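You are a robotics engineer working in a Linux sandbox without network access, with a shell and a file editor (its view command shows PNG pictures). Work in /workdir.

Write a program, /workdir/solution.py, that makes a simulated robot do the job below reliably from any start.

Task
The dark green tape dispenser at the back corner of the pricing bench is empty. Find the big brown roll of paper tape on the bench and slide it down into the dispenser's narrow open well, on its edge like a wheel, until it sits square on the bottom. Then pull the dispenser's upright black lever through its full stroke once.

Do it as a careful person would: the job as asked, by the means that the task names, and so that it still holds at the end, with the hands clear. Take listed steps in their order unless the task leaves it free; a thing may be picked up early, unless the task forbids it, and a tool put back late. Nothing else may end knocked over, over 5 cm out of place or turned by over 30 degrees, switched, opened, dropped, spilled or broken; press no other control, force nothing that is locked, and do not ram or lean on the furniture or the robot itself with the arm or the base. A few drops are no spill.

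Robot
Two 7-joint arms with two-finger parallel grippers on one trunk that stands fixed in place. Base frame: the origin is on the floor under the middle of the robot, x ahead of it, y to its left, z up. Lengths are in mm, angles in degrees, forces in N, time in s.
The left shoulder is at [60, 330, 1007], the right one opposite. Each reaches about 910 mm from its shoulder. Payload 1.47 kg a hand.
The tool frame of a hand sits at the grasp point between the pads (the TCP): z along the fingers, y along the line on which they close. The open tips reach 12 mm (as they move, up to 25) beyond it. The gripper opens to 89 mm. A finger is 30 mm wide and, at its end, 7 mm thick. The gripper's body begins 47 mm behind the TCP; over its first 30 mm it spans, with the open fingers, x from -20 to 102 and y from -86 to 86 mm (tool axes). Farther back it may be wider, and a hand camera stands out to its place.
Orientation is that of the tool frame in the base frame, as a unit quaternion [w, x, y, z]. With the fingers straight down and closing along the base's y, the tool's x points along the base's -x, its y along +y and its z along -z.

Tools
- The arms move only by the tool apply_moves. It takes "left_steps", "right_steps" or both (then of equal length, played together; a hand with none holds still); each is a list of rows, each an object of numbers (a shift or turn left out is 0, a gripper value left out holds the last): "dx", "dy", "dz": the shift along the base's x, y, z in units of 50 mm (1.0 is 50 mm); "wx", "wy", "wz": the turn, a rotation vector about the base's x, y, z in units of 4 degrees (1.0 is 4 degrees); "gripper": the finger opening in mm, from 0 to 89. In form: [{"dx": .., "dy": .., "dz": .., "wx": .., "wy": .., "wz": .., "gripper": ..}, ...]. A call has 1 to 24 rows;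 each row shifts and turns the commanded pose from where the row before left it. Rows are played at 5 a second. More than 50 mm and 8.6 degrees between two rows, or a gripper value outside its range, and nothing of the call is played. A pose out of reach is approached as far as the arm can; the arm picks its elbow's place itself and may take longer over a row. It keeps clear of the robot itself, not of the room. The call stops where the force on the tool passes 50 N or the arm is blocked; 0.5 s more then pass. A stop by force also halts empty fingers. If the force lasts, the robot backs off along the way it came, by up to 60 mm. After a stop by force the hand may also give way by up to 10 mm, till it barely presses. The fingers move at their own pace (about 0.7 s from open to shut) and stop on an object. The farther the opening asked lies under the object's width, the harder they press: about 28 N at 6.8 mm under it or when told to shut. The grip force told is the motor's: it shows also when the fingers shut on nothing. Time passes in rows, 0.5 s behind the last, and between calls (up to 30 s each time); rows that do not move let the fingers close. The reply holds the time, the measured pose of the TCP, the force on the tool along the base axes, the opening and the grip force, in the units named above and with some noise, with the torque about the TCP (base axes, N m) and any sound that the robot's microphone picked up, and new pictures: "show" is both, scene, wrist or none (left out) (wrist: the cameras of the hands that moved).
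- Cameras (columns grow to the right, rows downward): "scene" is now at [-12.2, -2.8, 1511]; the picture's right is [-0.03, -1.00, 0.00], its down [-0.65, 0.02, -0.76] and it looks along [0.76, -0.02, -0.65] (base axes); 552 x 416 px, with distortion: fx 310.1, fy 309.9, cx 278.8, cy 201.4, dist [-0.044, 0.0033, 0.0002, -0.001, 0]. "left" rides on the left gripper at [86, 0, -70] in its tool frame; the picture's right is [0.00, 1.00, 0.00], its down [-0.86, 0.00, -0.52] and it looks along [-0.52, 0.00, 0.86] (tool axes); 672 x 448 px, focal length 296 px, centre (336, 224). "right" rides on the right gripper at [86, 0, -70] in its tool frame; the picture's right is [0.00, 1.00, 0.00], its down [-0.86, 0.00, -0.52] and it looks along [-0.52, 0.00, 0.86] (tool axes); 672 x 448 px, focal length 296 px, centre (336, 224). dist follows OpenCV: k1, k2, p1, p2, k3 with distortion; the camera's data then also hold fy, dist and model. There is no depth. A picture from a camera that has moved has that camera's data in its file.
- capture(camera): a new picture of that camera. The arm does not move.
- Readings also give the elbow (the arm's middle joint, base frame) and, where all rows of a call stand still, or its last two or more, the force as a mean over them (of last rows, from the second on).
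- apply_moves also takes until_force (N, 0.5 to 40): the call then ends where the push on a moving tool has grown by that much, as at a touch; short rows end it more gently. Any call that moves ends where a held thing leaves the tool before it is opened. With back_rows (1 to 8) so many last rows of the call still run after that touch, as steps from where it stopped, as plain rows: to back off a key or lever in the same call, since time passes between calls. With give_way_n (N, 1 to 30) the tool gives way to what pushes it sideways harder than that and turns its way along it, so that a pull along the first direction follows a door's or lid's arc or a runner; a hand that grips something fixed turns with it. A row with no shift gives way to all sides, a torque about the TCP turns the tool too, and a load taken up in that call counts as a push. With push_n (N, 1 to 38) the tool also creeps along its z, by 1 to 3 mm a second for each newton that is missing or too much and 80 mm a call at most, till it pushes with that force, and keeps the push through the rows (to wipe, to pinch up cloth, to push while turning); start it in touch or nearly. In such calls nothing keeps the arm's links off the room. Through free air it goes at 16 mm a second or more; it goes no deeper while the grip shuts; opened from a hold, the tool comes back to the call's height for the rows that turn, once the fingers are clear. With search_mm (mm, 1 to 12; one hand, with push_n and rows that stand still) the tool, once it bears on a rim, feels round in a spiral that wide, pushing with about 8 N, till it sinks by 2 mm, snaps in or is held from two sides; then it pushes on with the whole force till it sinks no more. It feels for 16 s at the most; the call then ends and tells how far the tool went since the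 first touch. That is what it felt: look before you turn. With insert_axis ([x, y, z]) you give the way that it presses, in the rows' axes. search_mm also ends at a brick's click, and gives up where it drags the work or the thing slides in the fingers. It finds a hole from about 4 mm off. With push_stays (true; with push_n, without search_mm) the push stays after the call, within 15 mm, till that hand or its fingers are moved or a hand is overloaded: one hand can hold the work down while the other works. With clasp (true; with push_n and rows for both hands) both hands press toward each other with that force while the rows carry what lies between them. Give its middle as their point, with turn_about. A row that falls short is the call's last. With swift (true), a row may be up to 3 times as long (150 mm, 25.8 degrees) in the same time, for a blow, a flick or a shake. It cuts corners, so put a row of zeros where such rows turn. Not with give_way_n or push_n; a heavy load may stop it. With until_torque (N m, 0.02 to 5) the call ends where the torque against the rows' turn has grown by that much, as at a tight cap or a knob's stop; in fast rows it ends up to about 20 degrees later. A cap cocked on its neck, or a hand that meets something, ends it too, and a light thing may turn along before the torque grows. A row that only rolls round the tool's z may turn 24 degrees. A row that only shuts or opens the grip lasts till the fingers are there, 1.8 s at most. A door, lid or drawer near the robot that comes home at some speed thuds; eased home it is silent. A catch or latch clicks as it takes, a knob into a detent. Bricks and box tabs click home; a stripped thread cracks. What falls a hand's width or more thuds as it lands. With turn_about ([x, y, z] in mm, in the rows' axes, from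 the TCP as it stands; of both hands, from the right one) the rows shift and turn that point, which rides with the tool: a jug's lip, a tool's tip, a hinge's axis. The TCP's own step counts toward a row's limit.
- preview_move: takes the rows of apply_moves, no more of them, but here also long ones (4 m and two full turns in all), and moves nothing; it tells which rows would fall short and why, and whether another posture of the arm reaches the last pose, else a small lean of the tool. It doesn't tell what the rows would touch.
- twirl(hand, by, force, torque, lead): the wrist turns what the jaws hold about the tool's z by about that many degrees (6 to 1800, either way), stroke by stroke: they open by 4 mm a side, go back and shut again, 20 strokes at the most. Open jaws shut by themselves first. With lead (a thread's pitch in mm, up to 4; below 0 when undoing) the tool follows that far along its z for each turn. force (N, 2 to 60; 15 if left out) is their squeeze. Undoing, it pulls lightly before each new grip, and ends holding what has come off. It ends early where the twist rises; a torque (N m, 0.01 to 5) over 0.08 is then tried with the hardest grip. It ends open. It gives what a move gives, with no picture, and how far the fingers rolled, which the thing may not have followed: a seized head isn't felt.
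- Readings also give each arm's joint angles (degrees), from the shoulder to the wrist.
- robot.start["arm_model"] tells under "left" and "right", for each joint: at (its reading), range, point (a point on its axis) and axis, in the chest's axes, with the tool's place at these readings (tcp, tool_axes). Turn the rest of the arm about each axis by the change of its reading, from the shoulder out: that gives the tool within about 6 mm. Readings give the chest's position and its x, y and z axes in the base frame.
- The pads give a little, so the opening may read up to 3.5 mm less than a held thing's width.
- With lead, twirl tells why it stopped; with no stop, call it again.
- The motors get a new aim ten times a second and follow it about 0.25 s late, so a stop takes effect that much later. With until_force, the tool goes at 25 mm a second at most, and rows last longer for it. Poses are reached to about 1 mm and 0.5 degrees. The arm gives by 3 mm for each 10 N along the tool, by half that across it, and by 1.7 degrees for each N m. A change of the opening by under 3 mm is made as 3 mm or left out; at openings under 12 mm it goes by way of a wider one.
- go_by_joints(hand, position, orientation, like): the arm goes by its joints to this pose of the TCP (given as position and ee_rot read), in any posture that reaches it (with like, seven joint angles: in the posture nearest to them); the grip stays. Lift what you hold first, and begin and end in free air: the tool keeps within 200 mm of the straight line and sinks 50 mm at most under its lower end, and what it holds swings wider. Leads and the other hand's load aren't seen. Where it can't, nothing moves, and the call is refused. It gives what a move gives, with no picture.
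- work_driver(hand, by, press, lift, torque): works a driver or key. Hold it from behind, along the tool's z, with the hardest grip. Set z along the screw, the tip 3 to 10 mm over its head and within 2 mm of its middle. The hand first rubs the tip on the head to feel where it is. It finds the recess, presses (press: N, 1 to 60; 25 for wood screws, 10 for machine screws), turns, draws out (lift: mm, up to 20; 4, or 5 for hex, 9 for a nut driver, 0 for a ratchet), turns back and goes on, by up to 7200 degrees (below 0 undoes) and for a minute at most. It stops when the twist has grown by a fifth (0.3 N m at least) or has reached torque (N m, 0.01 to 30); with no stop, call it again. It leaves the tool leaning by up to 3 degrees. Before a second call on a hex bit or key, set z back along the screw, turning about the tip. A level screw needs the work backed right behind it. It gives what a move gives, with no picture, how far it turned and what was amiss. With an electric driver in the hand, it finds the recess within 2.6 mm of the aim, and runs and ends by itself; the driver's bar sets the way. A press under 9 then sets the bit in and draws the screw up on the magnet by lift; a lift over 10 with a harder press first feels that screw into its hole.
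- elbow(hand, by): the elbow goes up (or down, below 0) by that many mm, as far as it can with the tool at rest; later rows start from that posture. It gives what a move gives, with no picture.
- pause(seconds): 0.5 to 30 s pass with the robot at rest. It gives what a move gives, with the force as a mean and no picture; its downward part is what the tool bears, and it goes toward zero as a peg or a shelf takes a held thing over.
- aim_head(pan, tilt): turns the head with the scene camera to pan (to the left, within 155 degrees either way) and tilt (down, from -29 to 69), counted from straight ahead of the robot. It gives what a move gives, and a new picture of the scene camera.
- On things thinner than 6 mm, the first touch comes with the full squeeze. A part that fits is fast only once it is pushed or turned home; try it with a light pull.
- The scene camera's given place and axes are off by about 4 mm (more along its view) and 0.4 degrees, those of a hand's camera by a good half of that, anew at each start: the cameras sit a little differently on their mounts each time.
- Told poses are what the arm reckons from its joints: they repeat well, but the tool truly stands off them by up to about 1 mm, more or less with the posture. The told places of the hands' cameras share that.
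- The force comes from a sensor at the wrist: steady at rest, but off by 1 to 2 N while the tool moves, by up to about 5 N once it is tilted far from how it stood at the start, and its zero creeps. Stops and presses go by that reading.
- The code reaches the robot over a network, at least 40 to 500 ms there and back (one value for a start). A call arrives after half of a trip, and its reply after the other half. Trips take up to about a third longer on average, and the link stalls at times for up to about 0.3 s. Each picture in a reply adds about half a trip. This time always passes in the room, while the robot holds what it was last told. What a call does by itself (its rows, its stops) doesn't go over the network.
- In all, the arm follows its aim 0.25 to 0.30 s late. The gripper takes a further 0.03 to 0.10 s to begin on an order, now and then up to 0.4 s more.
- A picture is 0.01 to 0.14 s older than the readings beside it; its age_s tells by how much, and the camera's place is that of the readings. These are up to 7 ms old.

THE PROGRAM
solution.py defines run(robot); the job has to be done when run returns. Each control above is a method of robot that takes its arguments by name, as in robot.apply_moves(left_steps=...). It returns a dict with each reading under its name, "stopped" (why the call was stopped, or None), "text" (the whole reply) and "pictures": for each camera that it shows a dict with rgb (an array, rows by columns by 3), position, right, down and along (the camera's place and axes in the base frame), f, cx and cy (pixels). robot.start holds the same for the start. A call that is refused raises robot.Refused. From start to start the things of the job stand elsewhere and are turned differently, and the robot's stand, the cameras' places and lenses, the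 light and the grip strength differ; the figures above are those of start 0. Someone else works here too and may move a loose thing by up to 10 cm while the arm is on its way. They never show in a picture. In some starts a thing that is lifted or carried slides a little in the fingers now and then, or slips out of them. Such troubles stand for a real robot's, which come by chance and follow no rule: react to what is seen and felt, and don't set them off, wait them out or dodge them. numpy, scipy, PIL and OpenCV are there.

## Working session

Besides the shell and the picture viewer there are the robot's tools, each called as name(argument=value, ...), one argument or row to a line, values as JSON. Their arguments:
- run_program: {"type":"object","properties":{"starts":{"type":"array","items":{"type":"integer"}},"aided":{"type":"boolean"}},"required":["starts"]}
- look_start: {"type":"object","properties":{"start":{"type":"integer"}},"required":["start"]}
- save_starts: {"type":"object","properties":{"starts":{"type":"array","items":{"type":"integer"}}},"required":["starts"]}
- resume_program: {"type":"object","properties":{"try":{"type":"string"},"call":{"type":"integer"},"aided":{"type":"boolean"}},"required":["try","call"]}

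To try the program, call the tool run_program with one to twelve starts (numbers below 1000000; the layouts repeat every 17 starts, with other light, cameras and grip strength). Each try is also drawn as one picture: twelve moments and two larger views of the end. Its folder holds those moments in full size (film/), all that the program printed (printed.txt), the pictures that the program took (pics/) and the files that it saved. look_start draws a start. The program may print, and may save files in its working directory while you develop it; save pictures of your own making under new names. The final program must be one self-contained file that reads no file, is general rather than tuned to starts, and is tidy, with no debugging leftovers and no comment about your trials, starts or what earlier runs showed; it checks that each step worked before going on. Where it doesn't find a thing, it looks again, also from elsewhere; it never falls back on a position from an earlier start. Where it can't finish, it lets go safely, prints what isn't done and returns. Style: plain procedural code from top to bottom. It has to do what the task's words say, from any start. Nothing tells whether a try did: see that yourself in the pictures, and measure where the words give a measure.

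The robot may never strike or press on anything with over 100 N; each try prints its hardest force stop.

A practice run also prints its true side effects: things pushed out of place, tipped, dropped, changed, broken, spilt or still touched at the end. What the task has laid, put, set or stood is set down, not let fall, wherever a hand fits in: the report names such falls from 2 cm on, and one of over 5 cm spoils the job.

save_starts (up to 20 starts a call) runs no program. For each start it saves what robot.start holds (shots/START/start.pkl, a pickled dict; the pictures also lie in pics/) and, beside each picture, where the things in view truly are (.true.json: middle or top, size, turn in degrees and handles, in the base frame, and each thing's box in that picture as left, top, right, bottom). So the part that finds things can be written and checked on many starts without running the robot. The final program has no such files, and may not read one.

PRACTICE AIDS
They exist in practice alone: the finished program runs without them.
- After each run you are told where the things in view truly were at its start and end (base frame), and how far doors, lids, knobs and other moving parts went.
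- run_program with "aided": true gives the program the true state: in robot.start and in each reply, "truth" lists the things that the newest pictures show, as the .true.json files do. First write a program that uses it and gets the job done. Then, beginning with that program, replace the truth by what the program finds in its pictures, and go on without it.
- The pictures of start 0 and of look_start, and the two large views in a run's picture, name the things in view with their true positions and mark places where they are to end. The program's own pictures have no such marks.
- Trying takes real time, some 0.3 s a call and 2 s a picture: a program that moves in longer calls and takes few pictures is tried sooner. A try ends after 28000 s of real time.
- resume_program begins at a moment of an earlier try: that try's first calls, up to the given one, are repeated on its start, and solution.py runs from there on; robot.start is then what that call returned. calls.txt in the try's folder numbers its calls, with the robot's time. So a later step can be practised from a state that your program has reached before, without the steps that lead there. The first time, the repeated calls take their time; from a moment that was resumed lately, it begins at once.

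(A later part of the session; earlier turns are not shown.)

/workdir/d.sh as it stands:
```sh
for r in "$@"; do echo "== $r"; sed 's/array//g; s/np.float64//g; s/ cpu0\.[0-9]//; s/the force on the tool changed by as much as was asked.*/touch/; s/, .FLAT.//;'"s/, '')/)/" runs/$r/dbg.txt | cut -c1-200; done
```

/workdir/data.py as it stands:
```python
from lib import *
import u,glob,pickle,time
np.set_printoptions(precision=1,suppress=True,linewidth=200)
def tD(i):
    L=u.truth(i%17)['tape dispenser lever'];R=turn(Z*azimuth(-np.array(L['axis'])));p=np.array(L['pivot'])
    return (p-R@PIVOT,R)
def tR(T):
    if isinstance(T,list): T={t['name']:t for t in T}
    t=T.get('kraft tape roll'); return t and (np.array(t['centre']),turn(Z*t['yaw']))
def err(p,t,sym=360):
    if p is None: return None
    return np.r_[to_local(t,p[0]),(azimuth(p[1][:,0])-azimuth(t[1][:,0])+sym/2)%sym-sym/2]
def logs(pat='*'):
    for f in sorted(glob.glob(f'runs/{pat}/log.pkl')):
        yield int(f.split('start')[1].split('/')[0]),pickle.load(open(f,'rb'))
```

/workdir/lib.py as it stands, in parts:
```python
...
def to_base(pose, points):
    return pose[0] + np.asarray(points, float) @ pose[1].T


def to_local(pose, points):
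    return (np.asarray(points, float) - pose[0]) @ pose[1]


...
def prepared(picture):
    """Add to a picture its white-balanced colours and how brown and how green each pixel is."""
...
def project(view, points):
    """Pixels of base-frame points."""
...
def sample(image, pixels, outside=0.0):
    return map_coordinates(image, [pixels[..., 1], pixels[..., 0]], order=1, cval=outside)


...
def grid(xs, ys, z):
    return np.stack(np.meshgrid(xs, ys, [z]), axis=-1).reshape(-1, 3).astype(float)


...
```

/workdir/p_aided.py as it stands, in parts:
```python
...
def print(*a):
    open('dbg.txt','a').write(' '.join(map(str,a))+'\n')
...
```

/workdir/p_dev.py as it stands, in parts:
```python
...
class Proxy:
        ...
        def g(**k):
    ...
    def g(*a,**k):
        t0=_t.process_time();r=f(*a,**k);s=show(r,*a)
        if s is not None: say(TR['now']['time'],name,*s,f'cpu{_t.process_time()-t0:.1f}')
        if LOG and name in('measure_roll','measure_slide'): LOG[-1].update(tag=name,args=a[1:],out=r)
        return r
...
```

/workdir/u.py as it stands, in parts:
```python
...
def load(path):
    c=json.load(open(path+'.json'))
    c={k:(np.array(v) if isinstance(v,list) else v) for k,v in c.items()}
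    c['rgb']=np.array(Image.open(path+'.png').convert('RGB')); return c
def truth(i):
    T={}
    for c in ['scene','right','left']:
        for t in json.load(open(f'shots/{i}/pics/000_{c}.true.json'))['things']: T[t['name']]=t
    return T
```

run_program(
  starts=[9,19,22,23,25,27,28,29,30],
  aided=true,
)

```text
start 9: the program ran to its end; ended at 159 s after 80 calls; force stops 0; side effects: none; picture: runs/007_start9/film.png
truly, at the start (base frame, mm): kraft tape roll middle [700.0, 288.0, 912.0], turned 42.0 degrees; tape dispenser lever middle [508.0, -213.0, 1040.0], turned to -0.0 degrees (shut 0.0, open 60.0)
truly, at the end (base frame, mm): kraft tape roll middle [574.0, -289.0, 924.0], turned 0.0 degrees; tape dispenser lever middle [508.0, -213.0, 1040.0], turned to -0.0 degrees (shut 0.0, open 60.0)
truly, parts that move: tape dispenser lever turns from 0 (shut) to 60 (open) degrees: -0 at the start, -0 to 60 on the way, -0 at the end; thermometer read key slides from 0 (shut) to 3 (open) mm: -0 at the start, -0 to -0 on the way, -0 at the end; pricing bench fourth bay top drawer slides from 0 (shut) to 336 (open) mm: 0 at the start, 0 to 0 on the way, 0 at the end; tub sealer press lever turns from 0 (shut) to 35 (open) degrees: -0 at the start, -0 to -0 on the way, -0 at the end; tub sealer carriage slides from 0 (shut) to 120 (open) mm: 0 at the start, 0 to 0 on the way, 0 at the end; tub sealer power switch turns from -25 (shut) to 25 (open) degrees: -25 at the start, -25 to -25 on the way, -25 at the end
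Done: the roll sits in the well and the lever went through its stroke once.

start 19: the program ran to its end; ended at 170 s after 93 calls; force stops 0; side effects: none; picture: runs/007_start19/film.png
truly, at the start (base frame, mm): kraft tape roll middle [868.0, 178.0, 912.0], turned 125.0 degrees; tape dispenser lever middle [562.0, -156.0, 1040.0], turned to -0.0 degrees (shut 0.0, open 60.0)
truly, at the end (base frame, mm): kraft tape roll middle [558.0, -257.0, 924.0], turned -45.0 degrees; tape dispenser lever middle [562.0, -156.0, 1040.0], turned to -0.0 degrees (shut 0.0, open 60.0)
truly, parts that move: tape dispenser lever turns from 0 (shut) to 60 (open) degrees: -0 at the start, -0 to 60 on the way, -0 at the end; thermometer read key slides from 0 (shut) to 3 (open) mm: -0 at the start, -0 to -0 on the way, -0 at the end; pricing bench fourth bay top drawer slides from 0 (shut) to 336 (open) mm: 0 at the start, 0 to 0 on the way, 0 at the end; tub sealer power switch turns from -25 (shut) to 25 (open) degrees: -25 at the start, -25 to -25 on the way, -25 at the end; tub sealer carriage slides from 0 (shut) to 120 (open) mm: 0 at the start, 0 to 0 on the way, 0 at the end; tub sealer press lever turns from 0 (shut) to 35 (open) degrees: -0 at the start, -0 to -0 on the way, -0 at the end
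Done: the roll sits in the well and the lever went through its stroke once.

start 22: the program ran to its end; ended at 161 s after 87 calls; force stops 0; side effects: none; picture: runs/007_start22/film.png
truly, at the start (base frame, mm): kraft tape roll middle [546.0, 435.0, 912.0], turned 87.0 degrees; tape dispenser lever middle [358.0, -63.0, 1040.0], turned to -0.0 degrees (shut 0.0, open 60.0); tub sealer press lever middle [680.0, -23.0, 1068.0], turned to -0.0 degrees (shut 0.0, open 35.0)
truly, at the end (base frame, mm): kraft tape roll middle [425.0, -140.0, 924.0], turned -180.0 degrees; tape dispenser lever middle [358.0, -63.0, 1040.0], turned to -0.0 degrees (shut 0.0, open 60.0); thermometer read key middle [440.0, 495.0, 881.0], slid to -0.0 (shut 0.0, open 3.0); infrared thermometer middle [440.0, 477.0, 864.0], turned 180.0 degrees
truly, parts that move: tape dispenser lever turns from 0 (shut) to 60 (open) degrees: -0 at the start, -0 to 60 on the way, -0 at the end; tub sealer press lever turns from 0 (shut) to 35 (open) degrees: -0 at the start, -0 to -0 on the way, -0 at the end; thermometer read key slides from 0 (shut) to 3 (open) mm: -0 at the start, -0 to -0 on the way, -0 at the end; tub sealer power switch turns from -25 (shut) to 25 (open) degrees: -25 at the start, -25 to -25 on the way, -25 at the end; tub sealer carriage slides from 0 (shut) to 120 (open) mm: 0 at the start, 0 to 0 on the way, 0 at the end
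Done: the roll sits in the well and the lever went through its stroke once.

start 23: the program ran to its end; ended at 152 s after 67 calls; force stops 0; side effects: none; picture: runs/007_start23/film.png
truly, at the start (base frame, mm): kraft tape roll middle [338.0, 435.0, 912.0], turned -5.0 degrees; tape dispenser lever middle [358.0, -63.0, 1040.0], turned to -0.0 degrees (shut 0.0, open 60.0); cabbage pickle tub middle [498.0, 260.0, 880.0], turned -180.0 degrees; tub sealer press lever middle [680.0, -23.0, 1068.0], turned to -0.0 degrees (shut 0.0, open 35.0); tub sealer power switch middle [567.0, -60.0, 871.0], turned to -25.0 degrees (shut -25.0, open 25.0)
truly, at the end (base frame, mm): kraft tape roll middle [425.0, -142.0, 924.0], turned 0.0 degrees; tape dispenser lever middle [358.0, -63.0, 1040.0], turned to -0.0 degrees (shut 0.0, open 60.0); thermometer read key middle [440.0, 495.0, 881.0], slid to -0.0 (shut 0.0, open 3.0); infrared thermometer middle [440.0, 477.0, 864.0], turned -180.0 degrees; cabbage pickle tub middle [498.0, 260.0, 880.0], turned -180.0 degrees
truly, parts that move: tape dispenser lever turns from 0 (shut) to 60 (open) degrees: -0 at the start, -0 to 60 on the way, -0 at the end; tub sealer press lever turns from 0 (shut) to 35 (open) degrees: -0 at the start, -0 to -0 on the way, -0 at the end; tub sealer power switch turns from -25 (shut) to 25 (open) degrees: -25 at the start, -25 to -25 on the way, -25 at the end; thermometer read key slides from 0 (shut) to 3 (open) mm: -0 at the start, -0 to -0 on the way, -0 at the end; tub sealer carriage slides from 0 (shut) to 120 (open) mm: 0 at the start, 0 to 0 on the way, 0 at the end
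Done: the roll sits in the well and the lever went through its stroke once.

start 25: the program ran to its end; ended at 152 s after 71 calls; force stops 0; side effects: none; picture: runs/007_start25/film.png
truly, at the start (base frame, mm): kraft tape roll middle [351.0, 469.0, 912.0], turned -32.0 degrees; tape dispenser roll well top [425.0, -138.0, 862.0], turned 180.0 degrees; tape dispenser lever middle [358.0, -63.0, 1040.0], turned to -0.0 degrees (shut 0.0, open 60.0); tub sealer press lever middle [680.0, -23.0, 1068.0], turned to -0.0 degrees (shut 0.0, open 35.0); tub sealer power switch middle [567.0, -60.0, 871.0], turned to -25.0 degrees (shut -25.0, open 25.0); tub sealer carriage middle [680.0, 3.0, 903.0], slid to 0.0 (shut 0.0, open 120.0); cabbage pickle tub middle [560.0, 294.0, 880.0], turned 180.0 degrees
truly, at the end (base frame, mm): kraft tape roll middle [427.0, -133.0, 924.0], turned 0.0 degrees; tape dispenser lever middle [358.0, -63.0, 1040.0], turned to -0.0 degrees (shut 0.0, open 60.0); thermometer read key middle [440.0, 495.0, 881.0], slid to -0.0 (shut 0.0, open 3.0); infrared thermometer middle [440.0, 477.0, 864.0], turned 180.0 degrees
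truly, parts that move: tape dispenser lever turns from 0 (shut) to 60 (open) degrees: -0 at the start, -0 to 60 on the way, -0 at the end; tub sealer press lever turns from 0 (shut) to 35 (open) degrees: -0 at the start, -0 to -0 on the way, -0 at the end; tub sealer power switch turns from -25 (shut) to 25 (open) degrees: -25 at the start, -25 to -25 on the way, -25 at the end; tub sealer carriage slides from 0 (shut) to 120 (open) mm: 0 at the start, 0 to 0 on the way, 0 at the end; thermometer read key slides from 0 (shut) to 3 (open) mm: -0 at the start, -0 to -0 on the way, -0 at the end
Done: the roll sits in the well and the lever went through its stroke once.

start 27: the program ran to its end; ended at 160 s after 94 calls; force stops 0; side effects: none; picture: runs/007_start27/film.png
truly, at the start (base frame, mm): kraft tape roll middle [699.0, 298.0, 912.0], turned 67.0 degrees; tape dispenser lever middle [508.0, -213.0, 1040.0], turned to -0.0 degrees (shut 0.0, open 60.0)
truly, at the end (base frame, mm): kraft tape roll middle [576.0, -288.0, 924.0], turned -180.0 degrees; tape dispenser lever middle [508.0, -213.0, 1040.0], turned to -0.0 degrees (shut 0.0, open 60.0)
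truly, parts that move: tape dispenser lever turns from 0 (shut) to 60 (open) degrees: -0 at the start, -0 to 60 on the way, -0 at the end; thermometer read key slides from 0 (shut) to 3 (open) mm: -0 at the start, -0 to -0 on the way, -0 at the end; pricing bench fourth bay top drawer slides from 0 (shut) to 336 (open) mm: 0 at the start, 0 to 0 on the way, 0 at the end; tub sealer press lever turns from 0 (shut) to 35 (open) degrees: -0 at the start, -0 to -0 on the way, -0 at the end; tub sealer carriage slides from 0 (shut) to 120 (open) mm: 0 at the start, 0 to 0 on the way, 0 at the end; tub sealer power switch turns from -25 (shut) to 25 (open) degrees: -25 at the start, -25 to -25 on the way, -25 at the end
Done: the roll sits in the well and the lever went through its stroke once.

start 28: the program ran to its end; ended at 176 s after 91 calls; force stops 0; side effects: none; picture: runs/007_start28/film.png
truly, at the start (base frame, mm): kraft tape roll middle [719.0, 179.0, 912.0], turned -35.0 degrees; tape dispenser roll well top [486.0, -186.0, 862.0], turned 135.0 degrees; tape dispenser lever middle [492.0, -85.0, 1040.0], turned to -0.0 degrees (shut 0.0, open 60.0)
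truly, at the end (base frame, mm): kraft tape roll middle [482.0, -188.0, 924.0], turned -45.0 degrees; tape dispenser lever middle [492.0, -85.0, 1040.0], turned to -0.0 degrees (shut 0.0, open 60.0)
truly, parts that move: tape dispenser lever turns from 0 (shut) to 60 (open) degrees: -0 at the start, -0 to 60 on the way, -0 at the end; thermometer read key slides from 0 (shut) to 3 (open) mm: -0 at the start, -0 to -0 on the way, -0 at the end; tub sealer power switch turns from -25 (shut) to 25 (open) degrees: -25 at the start, -25 to -25 on the way, -25 at the end; tub sealer press lever turns from 0 (shut) to 35 (open) degrees: -0 at the start, -0 to -0 on the way, -0 at the end; tub sealer carriage slides from 0 (shut) to 120 (open) mm: 0 at the start, 0 to 0 on the way, 0 at the end
Done: the roll sits in the well and the lever went through its stroke once.

start 29: the program ran to its end; ended at 129 s after 68 calls; force stops 0; side effects: none; picture: runs/007_start29/film.png
truly, at the start (base frame, mm): kraft tape roll middle [383.0, 358.0, 912.0], turned 20.0 degrees; tape dispenser lever middle [408.0, -13.0, 1040.0], turned to -0.0 degrees (shut 0.0, open 60.0); cabbage pickle tub middle [512.0, 310.0, 880.0], turned -180.0 degrees; radish pickle tub middle [622.0, 310.0, 880.0], turned -180.0 degrees
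truly, at the end (base frame, mm): kraft tape roll middle [476.0, -83.0, 924.0], turned 0.0 degrees; tape dispenser lever middle [408.0, -13.0, 1040.0], turned to -0.0 degrees (shut 0.0, open 60.0); thermometer read key middle [490.0, 545.0, 881.0], slid to -0.0 (shut 0.0, open 3.0); infrared thermometer middle [490.0, 527.0, 864.0], turned -180.0 degrees; cabbage pickle tub middle [512.0, 310.0, 880.0], turned -180.0 degrees
truly, parts that move: tape dispenser lever turns from 0 (shut) to 60 (open) degrees: -0 at the start, -0 to 60 on the way, -0 at the end; thermometer read key slides from 0 (shut) to 3 (open) mm: -0 at the start, -0 to -0 on the way, -0 at the end; tub sealer press lever turns from 0 (shut) to 35 (open) degrees: -0 at the start, -0 to -0 on the way, -0 at the end; tub sealer power switch turns from -25 (shut) to 25 (open) degrees: -25 at the start, -25 to -25 on the way, -25 at the end; tub sealer carriage slides from 0 (shut) to 120 (open) mm: 0 at the start, 0 to 0 on the way, 0 at the end
Done: the roll sits in the well and the lever went through its stroke once.

start 30: the program ran to its end; ended at 129 s after 68 calls; force stops 0; side effects: none; picture: runs/007_start30/film.png
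truly, at the start (base frame, mm): kraft tape roll middle [447.0, 338.0, 912.0], turned 33.0 degrees; tape dispenser lever middle [408.0, -13.0, 1040.0], turned to -0.0 degrees (shut 0.0, open 60.0)
truly, at the end (base frame, mm): kraft tape roll middle [477.0, -92.0, 924.0], turned 0.0 degrees; tape dispenser lever middle [408.0, -13.0, 1040.0], turned to -0.0 degrees (shut 0.0, open 60.0); thermometer read key middle [490.0, 545.0, 881.0], slid to -0.0 (shut 0.0, open 3.0); infrared thermometer middle [490.0, 527.0, 864.0], turned -180.0 degrees
truly, parts that move: tape dispenser lever turns from 0 (shut) to 60 (open) degrees: -0 at the start, -0 to 60 on the way, -0 at the end; thermometer read key slides from 0 (shut) to 3 (open) mm: -0 at the start, -0 to -0 on the way, -0 at the end; tub sealer press lever turns from 0 (shut) to 35 (open) degrees: -0 at the start, -0 to -0 on the way, -0 at the end; tub sealer power switch turns from -25 (shut) to 25 (open) degrees: -25 at the start, -25 to -25 on the way, -25 at the end; tub sealer carriage slides from 0 (shut) to 120 (open) mm: 0 at the start, 0 to 0 on the way, 0 at the end
Done: the roll sits in the well and the lever went through its stroke once.
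```

```bash
cd /workdir && for r in runs/007_*; do sh d.sh $(basename $r) | grep -E '==|!|plan_carry|sits|stroke|FAILED|None|survey' | sed 's/stopped in row//; s/; the commanded.*//' | cut -c1-150; done; sh d.sh 007_start25 | head -8
```

```text
== 007_start19
17.8 plan_carry left False (50, 0)
59.3 sits_in_well False
59.3 plan_carry right True (30, 0)
81.8 survey right (([ 557.4, -256.7,  849.5]), (135.0)) err [ 1.   0.8 -0.5] [ 0.4  1.4 -7.5 -0.1  0.1  0. ]
122.5 sits_in_well True
161.1 stroke_lever 51.4/11 52.2/11 53.1/11 54.2/12 55.1/12 56.0/12 56.9/12 58.1/12 58.9/12 59.8/11 60.0/15 60.0/19
== 007_start22
21.2 plan_carry left True (0, 0)
39.3 survey left (([ 425. , -137.7,  850. ]), (0.2)) err [-0.   0.3 -0. ] [ 1.   1.1  1.8 -0.   0.1 -0. ]
45.1 plan_carry left True (0, 0)
   ! 59.9 left [541.6, 420.1, 1043.5] [0.1, 0.2, 0.0] 0.0 [' 5 (left hand): the held thing left the tool
66.8 sits_in_well False
66.8 plan_carry left True (0, 0)
105.2 sits_in_well True
149.4 stroke_lever 52.1/10 53.4/10 54.0/9 55.2/10 56.3/10 57.1/11 58.2/11 59.3/11 60.1/10 60.2/15 60.1/23
== 007_start23
23.2 plan_carry left True (0, 0)
43.9 survey left (([ 425.2, -137. ,  850.8]), (0.0)) err [0.2 1.  0.8] [ 0.7 -2.1 -0.8 -0.   0.2  0.1]
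92.7 sits_in_well True
139.8 stroke_lever 52.7/18 53.6/17 54.6/17 55.6/17 56.8/18 57.7/18 58.6/19 59.6/18 60.4/19 60.5/26
== 007_start25
23.0 plan_carry left True (0, 0)
42.5 survey left (([ 424.5, -137.4,  849.8]), (0.1)) err [-0.5  0.6 -0.2] [ 1.4  1.   0.8 -0.1  0.1  0. ]
49.2 plan_carry left True (0, 0)
92.2 sits_in_well True
140.2 stroke_lever 52.3/12 53.3/12 54.4/11 55.4/11 56.1/12 57.3/11 58.1/12 59.2/12 60.0/12 60.2/18 60.3/25
== 007_start27
20.9 plan_carry left False (0, 0)
26.3 plan_carry left False (0, 0)
60.4 sits_in_well False
60.4 plan_carry right True (0, 0)
79.3 survey right (([ 575.2, -286.9,  849.8]), (0.3)) err [ 0.2  1.1 -0.2] [-1.1  0.5 -5.1  0.1  0.   0.1] cpu1.1
117.8 sits_in_well True
153.2 stroke_lever 51.5/15 52.8/16 53.6/16 54.7/16 55.5/16 56.5/16 57.6/17 58.4/17 59.4/16 60.3/17 60.3/22 60.3/27
== 007_start28
21.4 plan_carry left False (-10, 0)
63.5 sits_in_well False
63.5 plan_carry right True (-30, 0)
82.1 survey right (([ 486.3, -186.3,  849.7]), (135.1)) err [ 0.6 -0.4 -0.3] [ 0.4  0.1 -9.   0.1  0.2  0.1]
126.7 sits_in_well True
166.8 stroke_lever 52.3/7 53.2/8 54.4/8 55.4/8 56.5/8 57.5/8 58.5/8 59.3/9 60.2/10 60.2/11
== 007_start29
20.8 plan_carry left True (0, 0)
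37.8 survey left (([474.3, -88.2, 849.9]), (179.9)) err [-0.7 -0.2 -0.1] [-0.7  0.6  3.2 -0.2  0.   0. ]
75.4 sits_in_well True
117.7 stroke_lever 52.3/17 53.4/17 54.2/15 55.3/18 56.3/17 57.3/18 58.2/18 59.0/18 60.0/19 60.2/24 60.2/29
== 007_start30
20.3 plan_carry left True (0, 0)
37.4 survey left (([475.4, -87.5, 850. ]), (0.2)) err [0.4 0.5 0. ] [ 1.   1.   1.1  0.1 -0.  -0.1]
75.3 sits_in_well True
117.9 stroke_lever 52.0/14 52.9/14 53.8/15 55.0/15 55.9/16 57.0/16 58.0/16 59.2/17 59.7/16 60.3/22 60.4/25
== 007_start9
19.5 plan_carry left False (0, 0)
   ! 42.8 left [521.6, 83.4, 1040.8] [0.2, 0.3, 0.1] 0.0 [' 17 (left hand): the held thing left the tool
50.1 sits_in_well False
50.1 plan_carry right True (0, 0)
70.9 survey right (([ 574.4, -288.7,  849.7]), (0.1)) err [-0.6 -0.7 -0.3] [-1.1  0.3 -8.1  0.1 -0.1  0. ]
115.1 sits_in_well True
152.5 stroke_lever 52.0/14 52.9/13 53.9/14 54.8/13 55.8/14 56.8/15 57.8/14 58.7/15 59.7/15 60.2/16 60.3/23
== 007_start25
19.0 locate_dispenser (([ 430.5, -134.7,  850. ]), (179.9)) err [5.5 3.3 0. ]
23.0 find_roll (([357.6, 476.2, 912. ]), (148.0)) true (([351., 469., 912.]), -32.0, 0)
23.0 plan_carry left True (0, 0)
42.5 survey left (([ 424.5, -137.4,  849.8]), (0.1)) err [-0.5  0.6 -0.2] [ 1.4  1.   0.8 -0.1  0.1  0. ]
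49.2 measure_roll (([349.9, 468.5, 911.8]), (147.6)) true (([351., 469., 912.]), -32.0, 0)
49.2 take_roll False 88.8 0.0
49.2 plan_carry left True (0, 0)
```

View /workdir/runs/007_start25/film.png

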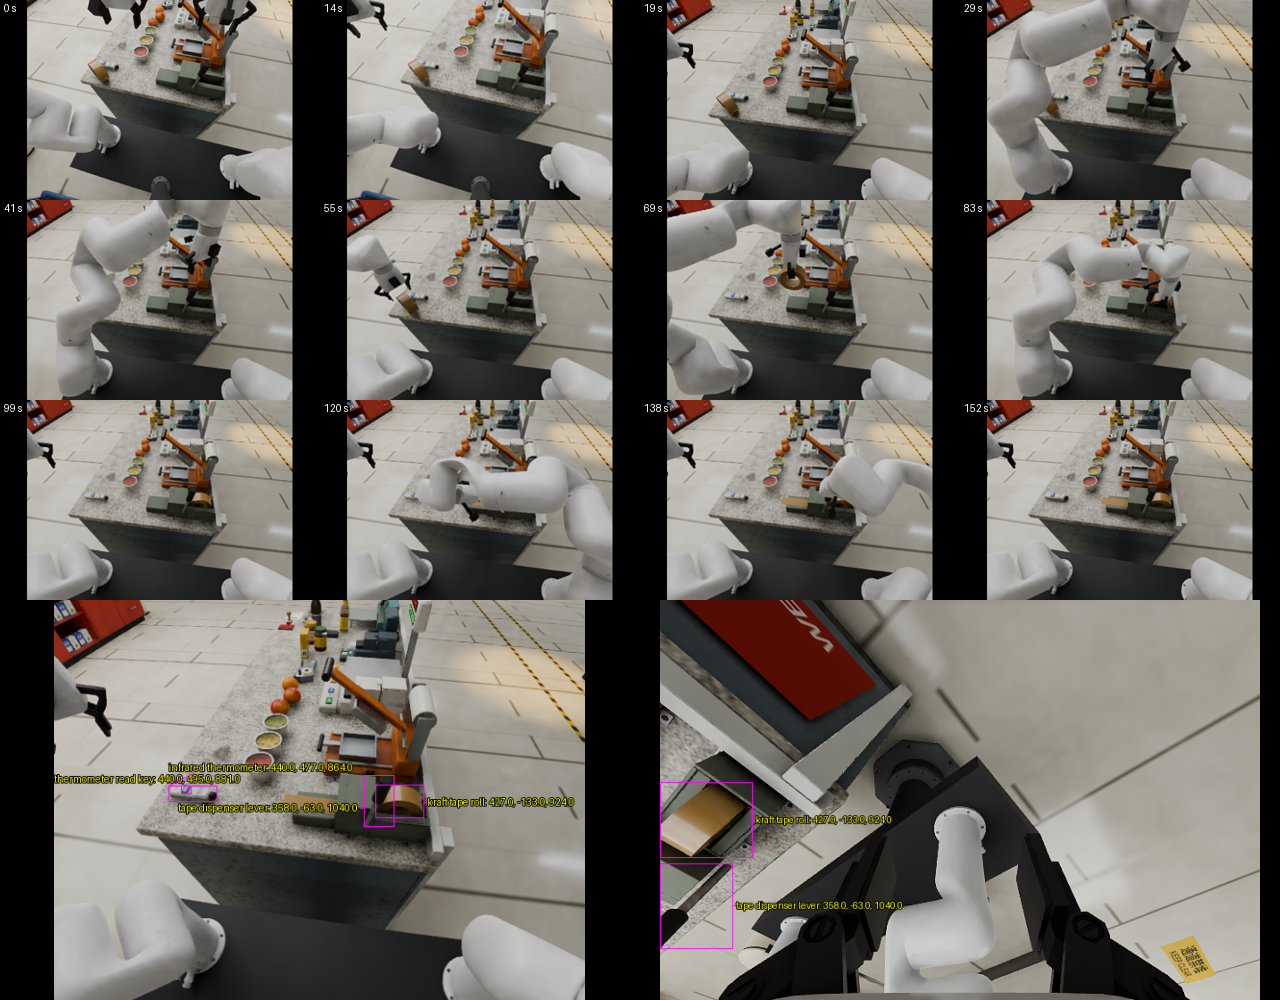

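```bash
cd /workdir && cat > t10.py <<'E'
from data import *
ims=[]
for f in sorted(glob.glob('runs/00[57]*/log.pkl'))[:18]:
    i=int(f.split('start')[1].split('/')[0]);l=pickle.load(open(f,'rb'))[0]
    v=prepared(l['pic']);D=tD(i)
    xs,ys=np.arange(200,-130,-3),np.arange(720,270,-3)
    P=to_base(D,grid(xs,ys,0)).reshape(len(ys),len(xs),3).transpose(1,0,2)
    px=project(v,P)
    im=np.stack([sample(v['colour'][...,c],px) for c in range(3)],-1)
    b=np.log(cv2.GaussianBlur(im,(0,0),2.2)+.03)
    ref=np.median(b[:-6].reshape(-1,3),axis=0);d=b-ref;g=d.mean(axis=2)
    dev=np.sqrt(g**2+16*((d-g[...,None])**2).sum(axis=2))
    ims.append(np.vstack([np.clip(im*200,0,255),np.repeat(np.clip(dev*400,0,255)[...,None],3,2)]).astype(np.uint8))
M=np.vstack([np.hstack(ims[k:k+6]) for k in range(0,18,6)])
cv2.imwrite('z.png',cv2.resize(M,None,fx=1.6,fy=1.6)[...,::-1])
E
python t10.py; python - <<'E'
import sys; sys.path.insert(0,'/workdir')
import os; os.chdir('/workdir')
from data import *
for i in (1,8,12):
    for n,t in u.truth(i).items(): print(i,n,t.get('centre') and to_local(tD(i),t['centre']),t.get('size'))
E
```

```text
1 kraft tape roll [-85. 591.  62.] [50.0, 124.0, 124.0]
1 tape dispenser roll well None [58.0, 132.0]
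1 tape dispenser lever [-67.  75. 190.] None
1 tub sealer press lever [255. 115. 218.] None
1 tub sealer power switch [142.  78.  21.] None
1 cabbage pickle tub [ 73. 398.  30.] [94.0, 94.0, 60.0]
8 kraft tape roll [-74. 607.  62.] [50.0, 124.0, 124.0]
8 tape dispenser lever [-67.  75. 190.] None
8 tub sealer press lever [255. 115. 218.] None
8 cabbage pickle tub [135. 432.  30.] [94.0, 94.0, 60.0]
8 tub sealer power switch [142.  78.  21.] None
12 kraft tape roll [-92. 446.  62.] [50.0, 124.0, 124.0]
12 tape dispenser lever [-67.  75. 190.] None
```

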